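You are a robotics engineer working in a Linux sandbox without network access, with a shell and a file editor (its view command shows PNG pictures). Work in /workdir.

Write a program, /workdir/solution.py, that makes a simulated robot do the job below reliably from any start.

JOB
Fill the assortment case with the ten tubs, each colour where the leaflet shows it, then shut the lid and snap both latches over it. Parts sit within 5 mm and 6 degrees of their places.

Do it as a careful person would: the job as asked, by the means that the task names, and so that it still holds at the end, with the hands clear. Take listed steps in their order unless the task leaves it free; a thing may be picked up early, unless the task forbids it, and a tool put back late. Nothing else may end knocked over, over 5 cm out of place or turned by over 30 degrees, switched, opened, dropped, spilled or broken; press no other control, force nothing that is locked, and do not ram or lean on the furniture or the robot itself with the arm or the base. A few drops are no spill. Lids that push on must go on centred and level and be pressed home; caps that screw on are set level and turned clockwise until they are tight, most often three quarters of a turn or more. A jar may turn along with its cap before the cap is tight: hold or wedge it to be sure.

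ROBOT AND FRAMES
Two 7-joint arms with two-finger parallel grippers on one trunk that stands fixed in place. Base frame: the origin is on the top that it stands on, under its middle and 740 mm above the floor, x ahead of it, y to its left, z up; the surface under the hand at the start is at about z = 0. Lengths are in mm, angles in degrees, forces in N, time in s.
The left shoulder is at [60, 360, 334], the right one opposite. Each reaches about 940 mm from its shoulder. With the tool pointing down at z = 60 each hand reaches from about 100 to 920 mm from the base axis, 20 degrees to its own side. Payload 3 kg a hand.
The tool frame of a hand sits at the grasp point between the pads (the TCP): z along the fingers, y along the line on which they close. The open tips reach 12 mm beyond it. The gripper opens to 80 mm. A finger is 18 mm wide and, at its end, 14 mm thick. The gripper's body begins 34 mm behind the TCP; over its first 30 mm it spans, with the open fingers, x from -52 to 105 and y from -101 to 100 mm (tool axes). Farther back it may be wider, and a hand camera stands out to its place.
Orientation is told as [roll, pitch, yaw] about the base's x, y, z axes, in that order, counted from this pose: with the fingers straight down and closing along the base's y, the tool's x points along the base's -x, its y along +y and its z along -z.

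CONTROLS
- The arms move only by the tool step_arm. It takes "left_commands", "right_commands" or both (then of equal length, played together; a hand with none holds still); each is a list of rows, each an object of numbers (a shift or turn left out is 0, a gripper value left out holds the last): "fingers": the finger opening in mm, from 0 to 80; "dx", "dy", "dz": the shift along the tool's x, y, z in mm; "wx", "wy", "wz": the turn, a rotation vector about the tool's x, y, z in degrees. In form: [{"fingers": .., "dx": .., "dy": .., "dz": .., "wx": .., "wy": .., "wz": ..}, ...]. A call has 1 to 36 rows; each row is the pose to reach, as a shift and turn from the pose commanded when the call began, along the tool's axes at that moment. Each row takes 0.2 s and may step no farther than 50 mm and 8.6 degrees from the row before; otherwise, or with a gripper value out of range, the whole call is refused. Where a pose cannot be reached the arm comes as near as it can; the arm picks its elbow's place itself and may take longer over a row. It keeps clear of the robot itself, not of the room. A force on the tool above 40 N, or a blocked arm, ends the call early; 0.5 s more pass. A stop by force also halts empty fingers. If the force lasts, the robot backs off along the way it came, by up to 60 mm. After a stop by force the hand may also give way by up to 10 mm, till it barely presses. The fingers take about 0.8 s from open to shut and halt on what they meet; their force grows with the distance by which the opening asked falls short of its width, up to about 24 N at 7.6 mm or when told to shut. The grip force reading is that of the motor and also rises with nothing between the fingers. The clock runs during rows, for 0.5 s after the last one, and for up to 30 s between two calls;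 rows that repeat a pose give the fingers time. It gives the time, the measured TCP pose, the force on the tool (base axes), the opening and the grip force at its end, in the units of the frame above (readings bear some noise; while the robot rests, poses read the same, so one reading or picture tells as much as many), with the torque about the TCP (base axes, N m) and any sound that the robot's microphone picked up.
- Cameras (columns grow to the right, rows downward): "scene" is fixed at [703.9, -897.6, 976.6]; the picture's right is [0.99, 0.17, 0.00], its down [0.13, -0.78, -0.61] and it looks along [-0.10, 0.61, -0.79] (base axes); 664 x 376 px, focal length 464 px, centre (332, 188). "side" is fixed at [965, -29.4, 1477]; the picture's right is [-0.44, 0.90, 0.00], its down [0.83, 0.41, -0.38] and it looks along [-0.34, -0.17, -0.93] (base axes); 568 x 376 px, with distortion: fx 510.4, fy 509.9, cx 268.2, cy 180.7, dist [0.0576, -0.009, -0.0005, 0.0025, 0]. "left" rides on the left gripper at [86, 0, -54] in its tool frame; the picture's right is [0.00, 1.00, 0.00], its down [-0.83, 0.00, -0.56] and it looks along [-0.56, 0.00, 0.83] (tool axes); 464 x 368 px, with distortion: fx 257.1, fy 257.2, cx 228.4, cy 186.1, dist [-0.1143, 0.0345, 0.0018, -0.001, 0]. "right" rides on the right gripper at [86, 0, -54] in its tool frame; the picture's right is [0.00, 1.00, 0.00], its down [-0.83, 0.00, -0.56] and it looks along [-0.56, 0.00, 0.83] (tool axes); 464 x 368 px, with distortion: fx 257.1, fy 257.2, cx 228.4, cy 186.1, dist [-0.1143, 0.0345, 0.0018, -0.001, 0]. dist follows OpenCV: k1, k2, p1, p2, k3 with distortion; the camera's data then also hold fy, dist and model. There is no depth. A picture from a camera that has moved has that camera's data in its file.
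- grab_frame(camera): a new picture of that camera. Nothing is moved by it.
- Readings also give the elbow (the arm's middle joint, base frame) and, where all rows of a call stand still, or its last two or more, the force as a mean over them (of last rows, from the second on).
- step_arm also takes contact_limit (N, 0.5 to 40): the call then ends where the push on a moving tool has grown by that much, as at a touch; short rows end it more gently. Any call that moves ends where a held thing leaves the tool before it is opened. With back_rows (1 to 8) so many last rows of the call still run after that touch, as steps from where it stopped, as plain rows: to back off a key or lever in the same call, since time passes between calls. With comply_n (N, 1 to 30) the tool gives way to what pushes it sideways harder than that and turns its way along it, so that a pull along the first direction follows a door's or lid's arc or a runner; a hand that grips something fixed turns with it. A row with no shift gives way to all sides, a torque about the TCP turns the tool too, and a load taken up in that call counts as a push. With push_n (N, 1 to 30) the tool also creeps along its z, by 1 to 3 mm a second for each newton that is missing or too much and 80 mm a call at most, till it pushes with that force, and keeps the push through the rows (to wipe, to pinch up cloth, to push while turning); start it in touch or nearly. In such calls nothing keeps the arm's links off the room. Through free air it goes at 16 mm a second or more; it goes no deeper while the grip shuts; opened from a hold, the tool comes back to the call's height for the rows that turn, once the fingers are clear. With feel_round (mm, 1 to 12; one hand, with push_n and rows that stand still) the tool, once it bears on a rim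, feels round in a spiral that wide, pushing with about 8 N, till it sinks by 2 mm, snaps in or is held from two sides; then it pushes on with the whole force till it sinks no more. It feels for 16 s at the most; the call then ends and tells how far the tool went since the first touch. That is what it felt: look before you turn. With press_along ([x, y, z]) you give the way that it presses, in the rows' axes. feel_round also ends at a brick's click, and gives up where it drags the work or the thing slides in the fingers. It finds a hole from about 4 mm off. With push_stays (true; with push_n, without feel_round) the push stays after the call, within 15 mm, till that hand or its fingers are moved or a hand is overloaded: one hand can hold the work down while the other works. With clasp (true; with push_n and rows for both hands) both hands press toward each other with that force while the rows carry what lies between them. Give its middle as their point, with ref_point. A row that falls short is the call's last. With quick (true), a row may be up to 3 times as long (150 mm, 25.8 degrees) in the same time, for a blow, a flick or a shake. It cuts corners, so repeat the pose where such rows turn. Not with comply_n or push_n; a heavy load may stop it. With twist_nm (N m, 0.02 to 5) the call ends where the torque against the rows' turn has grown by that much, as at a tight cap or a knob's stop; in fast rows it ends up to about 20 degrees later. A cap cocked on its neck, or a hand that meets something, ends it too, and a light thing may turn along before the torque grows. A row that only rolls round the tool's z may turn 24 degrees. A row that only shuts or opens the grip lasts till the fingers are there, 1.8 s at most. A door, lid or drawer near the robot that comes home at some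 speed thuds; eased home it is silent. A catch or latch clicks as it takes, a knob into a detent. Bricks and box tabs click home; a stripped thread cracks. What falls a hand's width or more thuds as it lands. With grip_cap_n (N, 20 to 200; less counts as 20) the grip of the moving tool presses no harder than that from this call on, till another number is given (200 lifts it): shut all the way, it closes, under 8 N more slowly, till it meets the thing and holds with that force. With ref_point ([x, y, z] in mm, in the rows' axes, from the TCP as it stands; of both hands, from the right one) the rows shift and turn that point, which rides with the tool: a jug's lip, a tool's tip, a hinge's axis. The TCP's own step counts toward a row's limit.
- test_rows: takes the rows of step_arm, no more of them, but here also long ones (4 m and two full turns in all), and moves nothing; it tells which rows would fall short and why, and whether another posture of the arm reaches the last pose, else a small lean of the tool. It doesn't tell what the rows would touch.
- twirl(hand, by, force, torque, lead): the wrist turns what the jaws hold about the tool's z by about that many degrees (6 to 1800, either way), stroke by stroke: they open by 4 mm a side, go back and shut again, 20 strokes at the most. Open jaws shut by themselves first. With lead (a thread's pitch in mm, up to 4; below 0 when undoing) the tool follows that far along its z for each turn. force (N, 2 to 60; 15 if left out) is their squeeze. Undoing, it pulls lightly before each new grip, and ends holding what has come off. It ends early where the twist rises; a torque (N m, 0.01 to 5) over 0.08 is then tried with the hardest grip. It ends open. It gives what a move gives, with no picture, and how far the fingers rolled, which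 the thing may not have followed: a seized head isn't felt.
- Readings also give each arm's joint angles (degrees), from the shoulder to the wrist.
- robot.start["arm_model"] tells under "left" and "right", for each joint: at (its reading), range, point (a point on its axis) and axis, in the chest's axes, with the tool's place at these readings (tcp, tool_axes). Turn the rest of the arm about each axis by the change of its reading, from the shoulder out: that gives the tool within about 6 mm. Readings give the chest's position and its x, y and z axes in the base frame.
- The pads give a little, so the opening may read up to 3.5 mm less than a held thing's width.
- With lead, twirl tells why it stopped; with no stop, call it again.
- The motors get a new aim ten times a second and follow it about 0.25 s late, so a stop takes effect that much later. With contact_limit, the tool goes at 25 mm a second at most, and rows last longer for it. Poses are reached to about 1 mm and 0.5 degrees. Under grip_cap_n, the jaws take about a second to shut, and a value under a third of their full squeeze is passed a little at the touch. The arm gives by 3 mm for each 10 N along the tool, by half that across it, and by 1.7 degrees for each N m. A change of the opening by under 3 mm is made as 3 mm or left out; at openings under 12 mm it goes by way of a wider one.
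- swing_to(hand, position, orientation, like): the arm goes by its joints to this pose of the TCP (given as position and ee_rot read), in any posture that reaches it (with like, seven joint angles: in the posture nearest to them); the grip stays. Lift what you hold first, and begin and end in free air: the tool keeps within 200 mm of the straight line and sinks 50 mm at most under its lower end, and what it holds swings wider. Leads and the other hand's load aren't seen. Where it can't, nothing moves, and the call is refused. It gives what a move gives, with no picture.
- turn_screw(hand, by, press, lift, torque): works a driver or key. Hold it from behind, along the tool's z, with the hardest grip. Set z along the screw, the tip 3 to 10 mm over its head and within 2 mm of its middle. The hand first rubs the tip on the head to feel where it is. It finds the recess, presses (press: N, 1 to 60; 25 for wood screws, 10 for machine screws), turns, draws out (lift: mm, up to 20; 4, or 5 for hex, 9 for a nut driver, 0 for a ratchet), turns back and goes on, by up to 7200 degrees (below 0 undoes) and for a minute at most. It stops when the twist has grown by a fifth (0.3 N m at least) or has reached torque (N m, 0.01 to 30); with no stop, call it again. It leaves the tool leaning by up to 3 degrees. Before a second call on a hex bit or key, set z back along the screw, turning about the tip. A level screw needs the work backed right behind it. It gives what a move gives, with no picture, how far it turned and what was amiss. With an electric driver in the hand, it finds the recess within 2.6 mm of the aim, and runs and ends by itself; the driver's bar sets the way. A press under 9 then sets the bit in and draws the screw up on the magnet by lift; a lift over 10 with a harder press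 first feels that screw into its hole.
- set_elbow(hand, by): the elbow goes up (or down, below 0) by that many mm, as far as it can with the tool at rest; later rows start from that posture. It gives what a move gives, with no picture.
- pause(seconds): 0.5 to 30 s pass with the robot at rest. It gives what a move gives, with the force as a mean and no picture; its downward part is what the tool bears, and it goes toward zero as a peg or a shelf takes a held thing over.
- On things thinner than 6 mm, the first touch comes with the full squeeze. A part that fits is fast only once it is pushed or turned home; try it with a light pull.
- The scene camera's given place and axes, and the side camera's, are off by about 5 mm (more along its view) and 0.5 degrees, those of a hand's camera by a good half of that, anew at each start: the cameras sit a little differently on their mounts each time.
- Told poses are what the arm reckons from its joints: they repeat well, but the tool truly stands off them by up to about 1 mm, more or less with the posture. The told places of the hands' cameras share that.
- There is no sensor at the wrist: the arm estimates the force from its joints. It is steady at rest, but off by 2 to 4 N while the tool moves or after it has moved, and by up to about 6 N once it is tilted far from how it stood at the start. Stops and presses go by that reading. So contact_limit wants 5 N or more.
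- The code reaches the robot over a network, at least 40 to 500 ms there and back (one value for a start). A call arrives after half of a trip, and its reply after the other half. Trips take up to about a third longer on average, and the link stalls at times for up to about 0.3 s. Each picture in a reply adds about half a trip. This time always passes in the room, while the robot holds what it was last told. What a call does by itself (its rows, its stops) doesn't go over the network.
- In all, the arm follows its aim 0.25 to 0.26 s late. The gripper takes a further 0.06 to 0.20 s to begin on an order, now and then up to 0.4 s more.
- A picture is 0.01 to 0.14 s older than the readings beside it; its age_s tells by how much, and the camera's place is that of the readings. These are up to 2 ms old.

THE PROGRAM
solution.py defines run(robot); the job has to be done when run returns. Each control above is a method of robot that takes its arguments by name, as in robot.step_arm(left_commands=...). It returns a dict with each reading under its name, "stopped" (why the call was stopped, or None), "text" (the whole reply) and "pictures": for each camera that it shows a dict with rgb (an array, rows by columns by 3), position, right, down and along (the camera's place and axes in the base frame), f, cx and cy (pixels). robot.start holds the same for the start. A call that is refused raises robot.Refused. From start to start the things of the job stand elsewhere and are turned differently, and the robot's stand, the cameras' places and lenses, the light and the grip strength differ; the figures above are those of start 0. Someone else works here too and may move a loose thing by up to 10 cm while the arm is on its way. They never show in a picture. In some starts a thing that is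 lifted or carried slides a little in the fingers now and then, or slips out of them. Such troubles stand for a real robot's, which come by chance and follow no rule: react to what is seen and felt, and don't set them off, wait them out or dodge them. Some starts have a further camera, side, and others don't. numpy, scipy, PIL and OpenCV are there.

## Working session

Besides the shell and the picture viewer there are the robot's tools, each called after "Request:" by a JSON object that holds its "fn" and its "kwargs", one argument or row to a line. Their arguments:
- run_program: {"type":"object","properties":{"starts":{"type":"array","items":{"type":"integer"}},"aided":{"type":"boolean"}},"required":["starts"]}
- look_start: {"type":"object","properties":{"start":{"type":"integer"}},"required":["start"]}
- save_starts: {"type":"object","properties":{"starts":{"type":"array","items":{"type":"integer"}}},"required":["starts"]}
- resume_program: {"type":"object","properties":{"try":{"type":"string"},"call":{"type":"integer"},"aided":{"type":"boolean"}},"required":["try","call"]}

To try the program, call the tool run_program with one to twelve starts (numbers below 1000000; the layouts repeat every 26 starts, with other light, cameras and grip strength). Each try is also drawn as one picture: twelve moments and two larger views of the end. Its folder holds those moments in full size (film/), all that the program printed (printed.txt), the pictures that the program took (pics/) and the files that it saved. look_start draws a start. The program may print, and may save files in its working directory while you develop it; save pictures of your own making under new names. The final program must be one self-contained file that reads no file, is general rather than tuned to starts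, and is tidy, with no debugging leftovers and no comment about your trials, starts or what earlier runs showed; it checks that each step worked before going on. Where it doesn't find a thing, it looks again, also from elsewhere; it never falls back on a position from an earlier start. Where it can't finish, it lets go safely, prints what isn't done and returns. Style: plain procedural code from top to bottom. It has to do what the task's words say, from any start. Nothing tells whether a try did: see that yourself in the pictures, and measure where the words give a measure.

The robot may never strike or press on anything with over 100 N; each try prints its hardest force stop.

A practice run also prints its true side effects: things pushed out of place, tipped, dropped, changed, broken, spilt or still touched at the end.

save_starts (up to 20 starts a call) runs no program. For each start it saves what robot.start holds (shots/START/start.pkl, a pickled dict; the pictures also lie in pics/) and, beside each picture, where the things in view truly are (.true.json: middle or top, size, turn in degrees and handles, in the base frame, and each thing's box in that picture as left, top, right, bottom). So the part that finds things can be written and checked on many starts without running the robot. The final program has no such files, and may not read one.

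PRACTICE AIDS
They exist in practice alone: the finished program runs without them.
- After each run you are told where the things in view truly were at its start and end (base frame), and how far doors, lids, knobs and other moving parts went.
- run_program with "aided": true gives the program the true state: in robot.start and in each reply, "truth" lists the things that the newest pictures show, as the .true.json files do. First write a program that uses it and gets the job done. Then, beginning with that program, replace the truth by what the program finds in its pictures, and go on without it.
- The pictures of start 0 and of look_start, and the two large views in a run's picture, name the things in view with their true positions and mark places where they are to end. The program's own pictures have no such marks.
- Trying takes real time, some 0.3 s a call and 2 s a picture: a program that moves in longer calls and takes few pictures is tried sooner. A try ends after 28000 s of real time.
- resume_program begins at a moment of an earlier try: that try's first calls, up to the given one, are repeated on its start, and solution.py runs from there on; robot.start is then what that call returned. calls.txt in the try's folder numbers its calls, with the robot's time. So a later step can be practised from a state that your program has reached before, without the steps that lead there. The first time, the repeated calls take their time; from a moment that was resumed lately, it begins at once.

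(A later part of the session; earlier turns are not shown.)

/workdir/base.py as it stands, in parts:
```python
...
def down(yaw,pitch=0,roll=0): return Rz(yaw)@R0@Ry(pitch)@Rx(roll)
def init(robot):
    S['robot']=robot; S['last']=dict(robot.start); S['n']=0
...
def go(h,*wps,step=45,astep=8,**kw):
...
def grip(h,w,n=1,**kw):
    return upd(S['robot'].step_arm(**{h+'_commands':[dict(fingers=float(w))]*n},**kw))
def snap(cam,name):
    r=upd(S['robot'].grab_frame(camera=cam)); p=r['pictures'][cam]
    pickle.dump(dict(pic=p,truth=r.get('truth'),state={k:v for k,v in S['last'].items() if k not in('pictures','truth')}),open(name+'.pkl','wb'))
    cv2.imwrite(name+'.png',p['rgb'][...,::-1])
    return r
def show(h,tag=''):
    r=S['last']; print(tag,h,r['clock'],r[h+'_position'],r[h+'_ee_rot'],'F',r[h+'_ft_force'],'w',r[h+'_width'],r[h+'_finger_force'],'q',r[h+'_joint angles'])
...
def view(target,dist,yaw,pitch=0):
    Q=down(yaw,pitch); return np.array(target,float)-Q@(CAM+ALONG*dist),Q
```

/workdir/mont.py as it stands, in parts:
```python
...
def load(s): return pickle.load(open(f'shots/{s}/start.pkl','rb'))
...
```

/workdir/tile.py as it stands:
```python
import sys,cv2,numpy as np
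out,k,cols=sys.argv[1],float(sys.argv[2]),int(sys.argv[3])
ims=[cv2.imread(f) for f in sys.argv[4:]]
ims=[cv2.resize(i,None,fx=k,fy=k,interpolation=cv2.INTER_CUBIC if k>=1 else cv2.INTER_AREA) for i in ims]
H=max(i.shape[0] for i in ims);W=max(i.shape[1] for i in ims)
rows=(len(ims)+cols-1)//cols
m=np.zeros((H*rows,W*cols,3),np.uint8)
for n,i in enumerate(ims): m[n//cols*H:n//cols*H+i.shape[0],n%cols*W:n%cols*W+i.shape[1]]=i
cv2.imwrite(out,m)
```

View /workdir/v/t1.png

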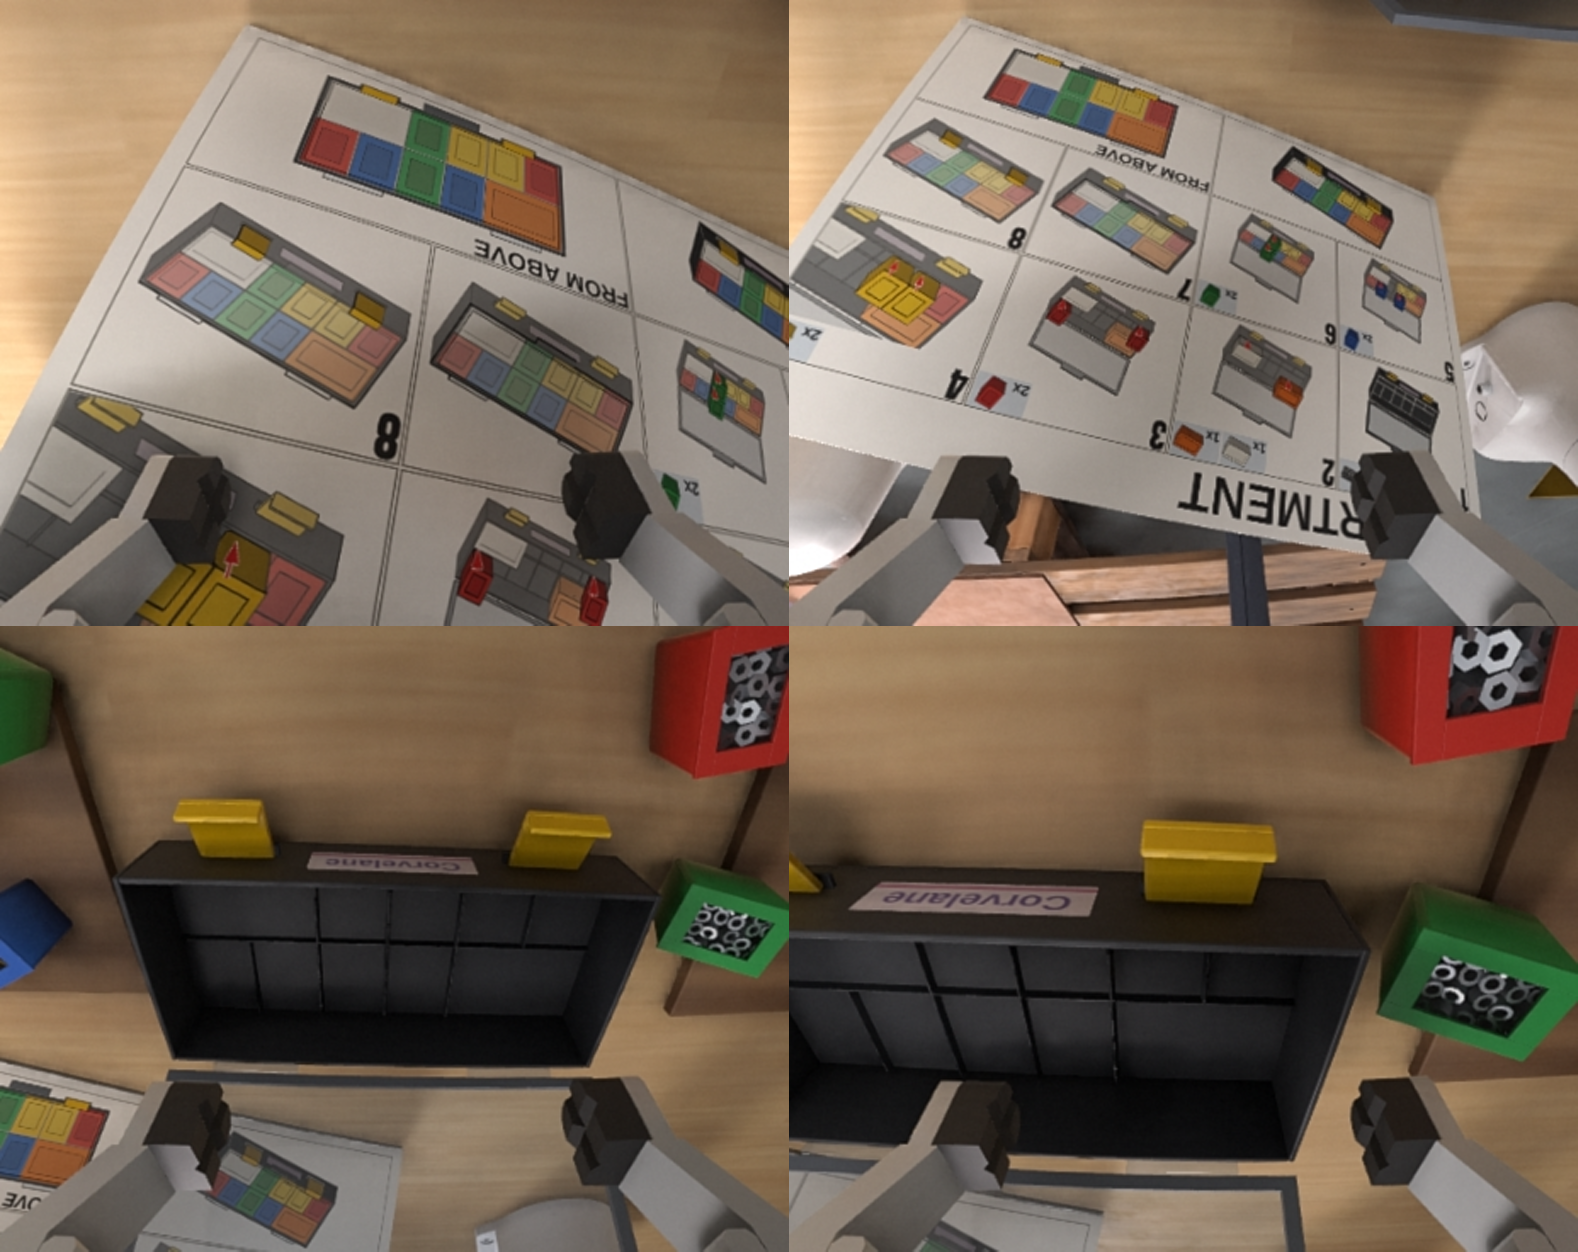

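View /workdir/v/t2.png

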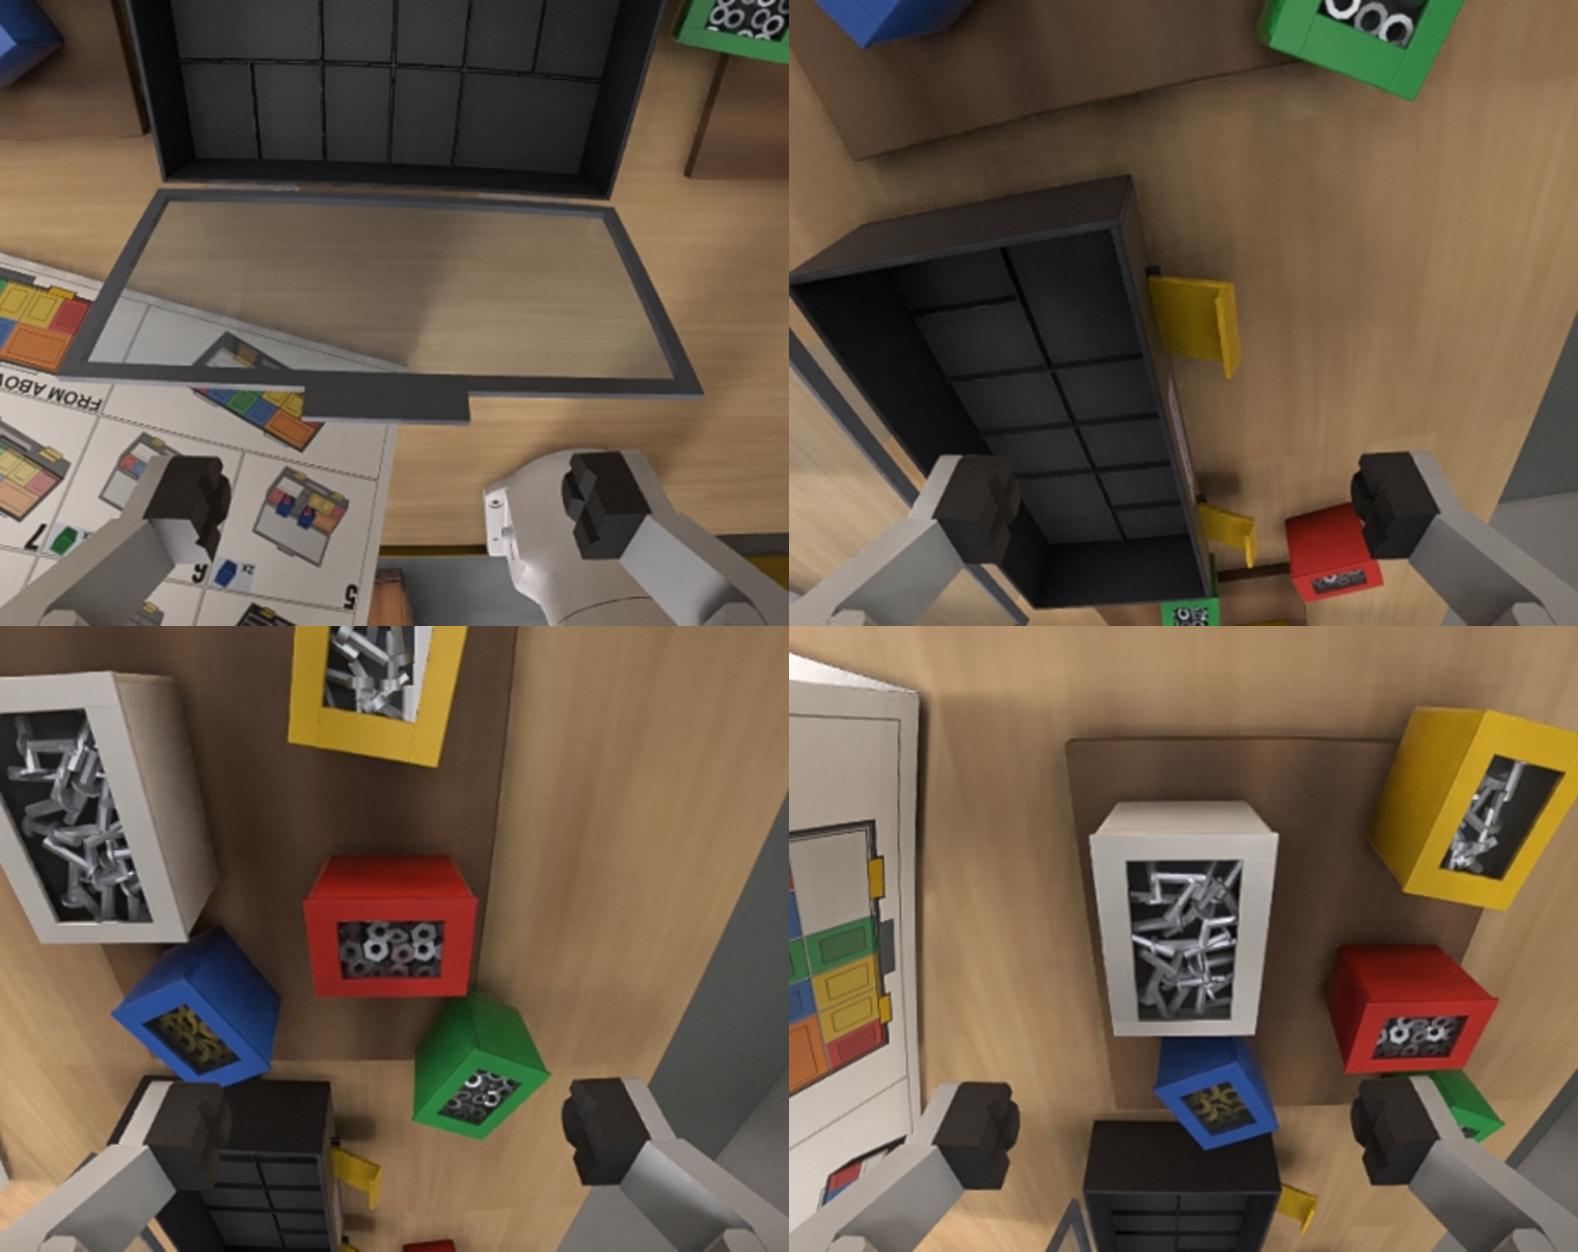

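```bash
cd /workdir; cat > cam.py <<'EOF'
import numpy as np, cv2, pickle
def proj(p,P):
    P=np.atleast_2d(np.array(P,float))-np.array(p['position'])
    z=P@np.array(p['along']); x=P@np.array(p['right'])/z; y=P@np.array(p['down'])/z
    if p.get('dist') is not None:
        k1,k2,p1,p2,k3=p['dist']; r2=x*x+y*y; g=1+r2*(k1+r2*(k2+r2*k3))
        x,y=x*g+2*p1*x*y+p2*(r2+2*x*x),y*g+p1*(r2+2*y*y)+2*p2*x*y
    return np.stack([p['f']*x+p['cx'],p.get('fy',p['f'])*y+p['cy']],-1)
def ray(p,uv):
    K=np.array([[p['f'],0,p['cx']],[0,p.get('fy',p['f']),p['cy']],[0,0,1]])
    n=cv2.undistortPoints(np.array(uv,float).reshape(-1,1,2),K,np.array(p.get('dist',np.zeros(5)),float)).reshape(-1,2)
    return n[:,:1]*p['right']+n[:,1:]*p['down']+p['along']
def onz(p,uv,z):
    d=ray(p,uv); return p['position']+d*((z-p['position'][2])/d[:,2:])
def tri(ps,uvs):
    A=np.zeros((3,3));b=np.zeros(3)
    for p,uv in zip(ps,uvs):
        d=ray(p,uv)[0]; d/=np.linalg.norm(d); M=np.eye(3)-np.outer(d,d); A+=M; b+=M@p['position']
    return np.linalg.solve(A,b)
def L(f): return pickle.load(open(f,'rb'))
EOF
python3 - <<'EOF'
from cam import *; from mont import load
ims=[]
for s in range(26):
    row=[]
    for c in ('scene','side'):
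        p=load(s)['pictures'][c]
        u,v=np.meshgrid(np.arange(-110,290,2.5),np.arange(200,-60,-2.5))
        P=np.stack([300-v*0.5,u,v*0.866],-1).reshape(-1,3)
        uv=proj(p,P).astype(np.float32).reshape(*u.shape,2)
        row.append(cv2.remap(p['rgb'],uv[...,0],uv[...,1],cv2.INTER_CUBIC))
    im=np.hstack(row); cv2.putText(im,str(s),(2,14),0,0.5,(255,0,255),2); ims.append(im)
ims+= [np.zeros_like(im)]*2
m=np.vstack([np.hstack(ims[i:i+4]) for i in range(0,28,4)])
cv2.imwrite('v/t1.png',cv2.resize(m,None,fx=1.25,fy=1.25)[...,::-1])
EOF
```

```text
(no output)
```

View /workdir/v/t1.png

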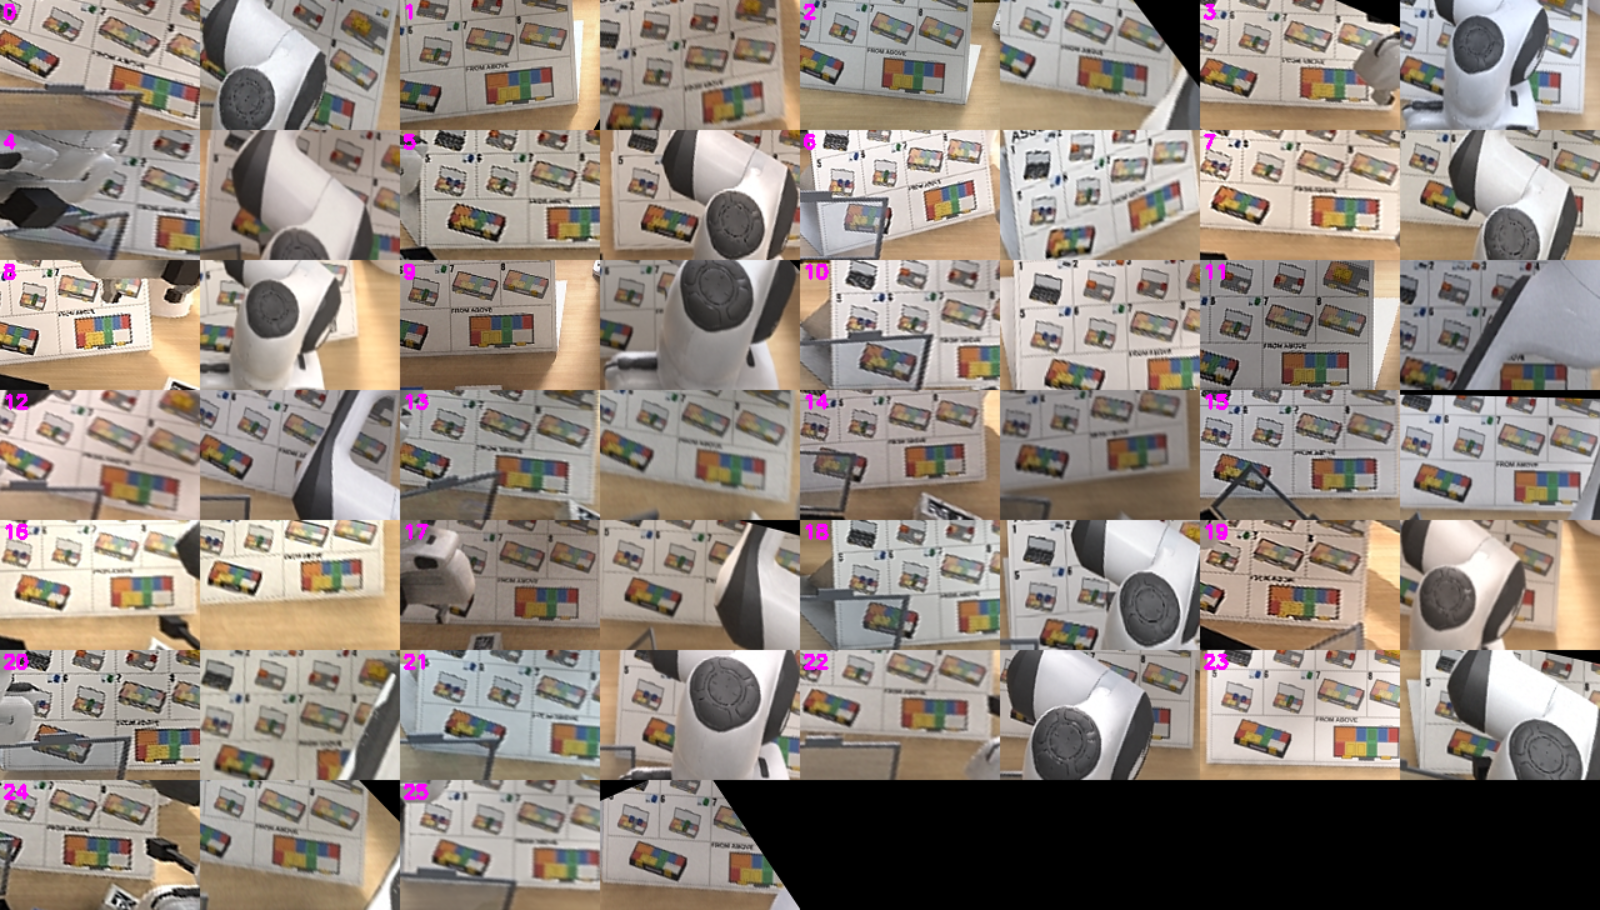

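```bash
cd /workdir; cat >> cam.py <<'EOF'
def Rz(a):
    a=np.radians(a); return np.array([[np.cos(a),-np.sin(a),0],[np.sin(a),np.cos(a),0],[0,0,1]])
def ortho(p,O,U,V,ur,vr,k=4,grid=10,gamma=0.6):
    u,v=np.meshgrid(np.arange(ur[0],ur[1],1/k),np.arange(vr[1],vr[0],-1/k))
    P=np.array(O)+u[...,None]*np.array(U)+v[...,None]*np.array(V)
    uv=proj(p,P.reshape(-1,3)).astype(np.float32).reshape(*u.shape,2)
    im=cv2.remap(p['rgb'],uv[...,0],uv[...,1],cv2.INTER_CUBIC)
    im=((im/255.)**gamma*255).astype(np.uint8)[...,::-1].copy(); o=im.copy()
    for a in range(int(np.ceil(ur[0]/grid))*grid,ur[1],grid):
        x=int(round((a-ur[0])*k)); cv2.line(o,(x,0),(x,im.shape[0]),(255,255,0),1)
        if a%(2*grid)==0: cv2.putText(im,str(a),(x,10),0,0.4,(0,0,255),1); cv2.putText(o,str(a),(x,10),0,0.4,(0,0,255),1)
    for a in range(int(np.ceil(vr[0]/grid))*grid,vr[1],grid):
        y=int(round((vr[1]-a)*k)); cv2.line(o,(0,y),(im.shape[1],y),(255,255,0),1)
        if a%(2*grid)==0: cv2.putText(im,str(a),(0,y),0,0.4,(0,0,255),1); cv2.putText(o,str(a),(0,y),0,0.4,(0,0,255),1)
    return cv2.addWeighted(im,0.8,o,0.2,0)
EOF
python3 - <<'EOF'
from cam import *
D='runs/004_start0/'
R=Rz(88); O=np.array([470,-158,0.]); Z=np.array([0,0,1.])
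a=ortho(L(D+'case1.pkl')['pic'],O+51*Z,R[:,0],R[:,1],(-140,140),(-90,80),k=5)
lid=R[:,1]*np.sin(np.radians(18))+Z*np.cos(np.radians(18))
b=ortho(L(D+'lid1.pkl')['pic'],O+53*Z+R[:,1]*64.5,R[:,0],lid,(-140,140),(-10,150),k=5)
cv2.imwrite('v/t1.png',np.vstack([a,b]))
EOF
```

```text
(no output)
```

View /workdir/v/t1.png

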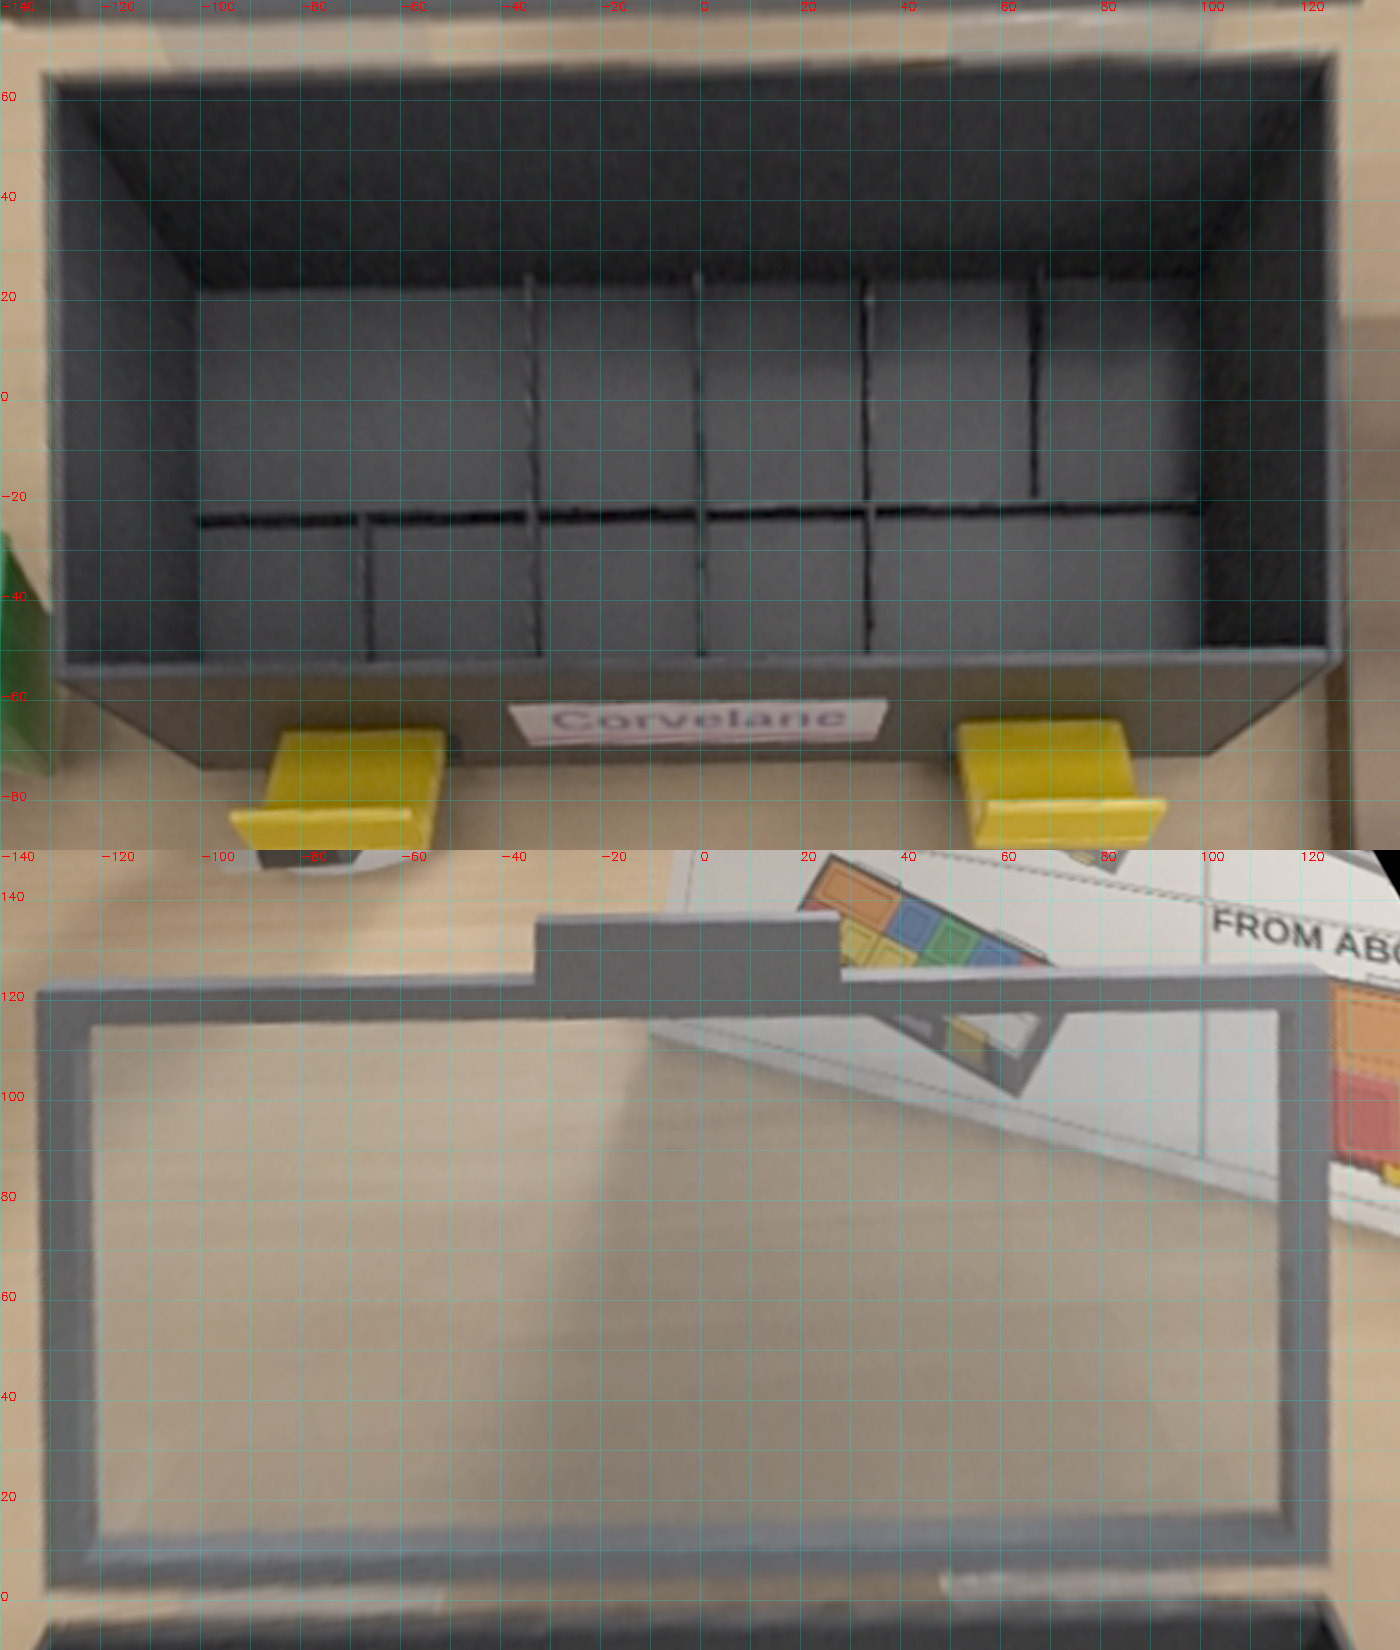

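```bash
cd /workdir; cat > e1.py <<'EOF'
def run(robot):
    init(robot)
    go('left',([560,300,350],down(0)))
    h='right'; n=0
    for yaw,pitch,d,t in [(-60,0,330,(490,-175,20)),(0,0,330,(490,-175,20)),(60,20,330,(490,-175,20)),(90,0,330,(490,-175,20)),(135,20,330,(490,-175,20)),(180,0,330,(490,-175,20)),(180,25,260,(490,-175,20)),(180,0,200,(510,-175,20)),(180,0,150,(540,-250,40)),(180,-30,170,(560,-250,40)),(140,-10,170,(560,-100,40)),(90,0,170,(560,-100,40))]:
        p,Q=view(t,d,yaw,pitch)
        go(h,(p,Q)); show(h); snap(h,f'c{n}'); n+=1
    go(h,([600,-175,300],down(90)))
    tubs=[t for t in robot.start['truth'] if t['name'].endswith('tub')]
    o=[t for t in tubs if 'orange' in t['name']][0]; g=[t for t in tubs if 'green' in t['name'] and t['centre'][1]<-200][0]
    n=0
    for t,ys in ((o,(90,45,0,-60)),(g,(-60,0,45,90))):
        for yaw in ys:
            go(h,view(t['centre'],190,yaw,0)); snap(h,f't{n}'); n+=1
    go(h,([600,-400,300],down(90)))
    go(h,([600,-150,300],down(90)))
    go('left',([600,150,270],down(-90,-30))); snap('left','h0'); show('left'); show('right')
    go(h,([600,-150,300],down(0))); snap('left','h1'); show('right')
    grip(h,0); snap('left','h2');snap('right','h3')
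    go(h,([600,-150,300],down(-90))); snap('left','h4'); show('right')
    print(robot.test_rows(right_commands=[dict(dx=0,dy=0,dz=0,wz=40)])['text'])
    print(robot.test_rows(right_commands=[dict(dx=0,dy=600,dz=0,wz=0)]))
EOF
cat base.py e1.py > solution.py
```

```text
(no output)
```

Request:
{"fn": "run_program", "kwargs": {
  "starts": [21],
  "aided": true
}}

```text
start 21: the program ran to its end; ended at 62 s after 55 calls; force stops 0; side effects: none; picture: runs/005_start21/film.png
truly, at the start (base frame, mm): assortment case middle [490.0, -175.0, 26.0], turned 90.0 degrees; red tub middle [467.0, -361.0, 34.0], turned 118.0 degrees; yellow tub middle [485.0, -601.0, 22.0], turned -100.0 degrees; yellow tub middle [565.0, 170.0, 34.0], turned 92.0 degrees; green tub middle [567.0, -350.0, 34.0], turned -56.0 degrees; white tub middle [441.0, 160.0, 34.0], turned -27.0 degrees; orange tub middle [480.0, -480.0, 34.0], turned 173.0 degrees; blue tub middle [558.0, -589.0, 22.0], turned -94.0 degrees; green tub middle [585.0, 3.0, 34.0], turned 114.0 degrees; blue tub middle [481.0, 50.0, 34.0], turned 51.0 degrees; red tub middle [568.0, 98.0, 34.0], turned 92.0 degrees; right case latch middle [565.0, -100.0, 35.0], turned to 65.0 degrees (shut 0.0, open 65.0); right tub board middle [520.0, 96.0, 6.0], turned 92.0 degrees; case lid middle [406.0, -175.0, 113.0], turned to 108.0 degrees (shut 0.0, open 108.0); left tub board middle [520.0, -450.0, 6.0], turned 90.0 degrees; left case latch middle [565.0, -250.0, 35.0], turned to 65.0 degrees (shut 0.0, open 65.0)
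truly, at the end (base frame, mm): assortment case middle [490.0, -175.0, 26.0], turned 90.0 degrees; red tub middle [467.0, -361.0, 34.0], turned 118.0 degrees; yellow tub middle [485.0, -601.0, 22.0], turned -100.0 degrees; yellow tub middle [565.0, 170.0, 34.0], turned 92.0 degrees; green tub middle [567.0, -350.0, 34.0], turned -56.0 degrees; white tub middle [441.0, 160.0, 34.0], turned -27.0 degrees; orange tub middle [480.0, -480.0, 34.0], turned 173.0 degrees; blue tub middle [558.0, -589.0, 22.0], turned -94.0 degrees; green tub middle [585.0, 3.0, 34.0], turned 114.0 degrees; blue tub middle [481.0, 50.0, 34.0], turned 51.0 degrees; red tub middle [568.0, 98.0, 34.0], turned 92.0 degrees; case lid middle [406.0, -175.0, 113.0], turned to 108.0 degrees (shut 0.0, open 108.0); right case latch middle [565.0, -100.0, 35.0], turned to 65.0 degrees (shut 0.0, open 65.0); right tub board middle [520.0, 96.0, 6.0], turned 92.0 degrees; left case latch middle [565.0, -250.0, 35.0], turned to 65.0 degrees (shut 0.0, open 65.0); assortment leaflet middle [248.0, 135.0, 133.0], turned 84.0 degrees
truly, parts that move: right case latch turns from 0 (shut) to 65 (open) degrees: 65 at the start, 65 to 65 on the way, 65 at the end; case lid turns from 0 (shut) to 108 (open) degrees: 108 at the start, 108 to 108 on the way, 108 at the end; left case latch turns from 0 (shut) to 65 (open) degrees: 65 at the start, 65 to 65 on the way, 65 at the end
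ere)', 'right hand would fall short': 'row 1 (row 1: the arm is stretched; short by 382.0 mm and 0.0 degrees; no clear posture reaches the last pose from here)', 'truth': [{'name': 'assortment case', 'centre': [490.0, -175.0, 26.0], 'size': [253.0, 125.0, 51.0], 'yaw': 90.0, 'tilt': 0, 'foot_top_z': [0.0, 51.0]}, {'name': 'red tub', 'centre': [467.0, -361.0, 34.0], 'size': [40.0, 55.0, 44.0], 'yaw': 118.0, 'tilt': 0, 'foot_top_z': [12.0, 56.0]}, {'name': 'yellow tub', 'centre': [485.0, -601.0, 22.0], 'size': [40.0, 55.0, 44.0], 'yaw': -100.0, 'tilt': 0, 'foot_top_z': [0.0, 44.0]}, {'name': 'yellow tub', 'centre': [565.0, 170.0, 34.0], 'size': [40.0, 55.0, 44.0], 'yaw': 92.0, 'tilt': 0, 'foot_top_z': [12.0, 56.0]}, {'name': 'green tub', 'centre': [567.0, -350.0, 34.0], 'size': [40.0, 55.0, 44.0], 'yaw': -56.0, 'tilt': 0, 'foot_top_z': [12.0, 56.0]}, {'name': 'white tub', 'centre': [441.0, 160.0, 34.0], 'size': [81.0, 55.0, 44.0], 'yaw': -27.0, 'tilt': 0, 'foot_top_z': [12.0, 56.0]}, {'name': 'orange tub', 'centre': [480.0, -480.0, 34.0], 'size': [81.0, 55.0, 44.0], 'yaw': 173.0, 'tilt': 0, 'foot_top_z': [12.0, 56.0]}, {'name': 'blue tub', 'centre': [558.0, -589.0, 22.0], 'size': [40.0, 55.0, 44.0], 'yaw': -94.0, 'tilt': 0, 'foot_top_z': [0.0, 44.0]}, {'name': 'green tub', 'centre': [585.0, 3.0, 34.0], 'size': [40.0, 55.0, 44.0], 'yaw': 114.0, 'tilt': 0, 'foot_top_z': [12.0, 56.0]}, {'name': 'blue tub', 'centre': [481.0, 50.0, 34.0], 'size': [40.0, 55.0, 44.0], 'yaw': 51.0, 'tilt': 0, 'foot_top_z': [12.0, 56.0]}, {'name': 'red tub', 'centre': [568.0, 98.0, 34.0], 'size': [40.0, 55.0, 44.0], 'yaw': 92.0, 'tilt': 0, 'foot_top_z': [12.0, 56.0]}, {'name': 'case lid', 'centre': [406.0, -175.0, 113.0], 'moves': 'turns', 'axis': [0.0, -1.0, 0.0], 'pivot': [426.0, -175.0, 53.0], 'now':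 108.0, 'shut_open': [0.0, 108.0]}, {'name': 'right case latch', 'centre': [565.0, -100.0, 35.0], 'moves': 'turns', 'axis': [0.0, 1.0, 0.0], 'pivot': [550.0, -100.0, 27.0], 'now': 65.0, 'shut_open': [0.0, 65.0]}, {'name': 'right tub board', 'centre': [520.0, 96.0, 6.0], 'size': [210.0, 180.0, 12.0], 'yaw': 92.0, 'tilt': 0, 'foot_top_z': [0.0, 12.0]}, {'name': 'left case latch', 'centre': [565.0, -250.0, 35.0], 'moves': 'turns', 'axis': [0.0, 1.0, 0.0], 'pivot': [550.0, -250.0, 27.0], 'now': 65.0, 'shut_open': [0.0, 65.0]}, {'name': 'assortment leaflet', 'centre': [248.0, 135.0, 133.0], 'size': [420.0, 193.0, 265.0], 'yaw': 84.0, 'tilt': 0, 'foot_top_z': [0.0, 265.0]}], 'pictures': {}}
```

```bash
cd /workdir; D=runs/005_start21; cut -c1-260 $D/printed.txt | head -30; python3 tile.py v/t1.png 0.85 4 $D/c{0,1,2,3,4,5,6,7,8,9,10,11}.png;  python3 tile.py v/t2.png 1.1 3 $D/h{0,1,2,3,4}.png $D/t5.png
```

```text
 right 4.9 [439.9, -88.6, 239.0] [-0.1, -0.1, -60.2] F [-0.5, 0.0, -0.7] w 80.0 0.1 q [-11.8, -9.1, 47.3, 140.7, 9.1, 46.0, 89.0]
 right 7.2 [390.5, -176.0, 238.6] [0.0, -0.2, 0.3] F [1.0, -0.2, -0.7] w 80.0 0.0 q [0.6, -24.7, 29.9, 156.2, 16.6, 46.5, 16.4]
 right 9.5 [481.5, -191.3, 259.0] [0.2, 20.0, 60.2] F [-1.8, -0.3, -0.3] w 80.0 0.0 q [-0.7, -1.6, 26.5, 129.4, -11.0, 69.1, -29.0]
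 right 11.2 [488.4, -275.2, 239.3] [-0.3, -0.1, 89.9] F [-0.2, -2.2, 0.8] w 80.0 0.1 q [-2.2, -11.7, 13.6, 146.6, 3.9, 44.5, -81.6]
 right 13.3 [504.3, -187.8, 258.9] [0.5, 20.1, 135.3] F [-1.3, -1.3, -1.4] w 80.0 0.1 q [2.8, -9.3, 22.7, 142.4, -23.3, 42.1, -92.9]
 right 15.4 [590.1, -175.3, 238.9] [-0.6, -0.1, 180.0] F [1.5, -0.8, 0.4] w 80.0 0.1 q [1.7, 9.0, 17.7, 122.2, -2.8, 49.2, -158.9]
 right 17.1 [476.0, -175.0, 191.3] [0.0, 25.0, 179.4] F [0.3, 0.3, -0.2] w 80.0 0.0 q [-3.7, -6.1, 23.5, 156.0, -45.8, 8.7, -115.1]
 right 18.6 [537.0, -174.9, 131.3] [0.3, 0.0, -179.6] F [-0.7, -0.8, -0.9] w 80.0 0.0 q [-6.3, 14.9, 26.6, 134.9, -13.0, 32.5, -149.8]
 right 19.7 [539.1, -250.3, 110.1] [-0.1, -0.1, 179.9] F [-0.9, -0.4, -1.5] w 80.0 0.0 q [-12.6, 15.2, 23.9, 138.9, -12.9, 27.8, -157.9]
 right 21.4 [611.7, -249.4, 110.3] [0.0, -29.7, -180.0] F [0.0, -1.0, -0.7] w 80.0 0.1 q [-10.2, 38.6, 23.2, 97.8, -8.5, 75.7, -163.6]
 right 23.3 [578.1, -116.2, 123.4] [0.3, -10.0, 139.7] F [-0.6, -1.5, -1.3] w 80.0 0.1 q [1.2, 25.6, 22.7, 118.8, -1.3, 42.3, -116.5]
 right 25.4 [560.4, -109.9, 126.0] [0.0, 0.0, 89.9] F [0.8, -1.2, -0.8] w 80.0 0.1 q [16.2, 20.3, 10.2, 125.4, -6.2, 34.7, -59.0]
 left 53.6 [599.4, 150.7, 269.8] [0.2, -30.1, -89.9] F [1.4, 1.5, -0.9] w 80.0 0.1 q [22.3, 6.9, -7.6, 122.6, 40.6, 49.8, -101.7]
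 right 53.6 [598.9, -149.6, 297.8] [0.2, 0.5, 90.1] F [-0.1, -1.1, -0.7] w 80.0 0.0 q [-1.7, 7.9, 23.9, 114.4, -4.2, 58.8, -65.8]
 right 56.7 [600.7, -150.2, 300.7] [0.0, -0.2, -0.1] F [0.3, -0.4, -0.7] w 80.0 0.0 q [3.9, 7.4, 17.9, 114.5, -2.7, 58.3, 23.2]
 right 61.6 [600.4, -150.2, 300.1] [-0.1, 0.5, -90.2] F [-0.3, 0.0, -0.2] w 0.0 18.4 q [9.1, 7.3, 12.4, 114.4, -1.3, 58.4, 112.2]
every row is in reach
{'stopped': None, 'text': 'right hand would fall short: row 1 (row 1: the arm is stretched; short by 382.0 mm and 0.0 degrees; no clear posture reaches the last pose from here)', 'right hand would fall short': 'row 1 (row 1: the arm is stretched; short by 382.
```

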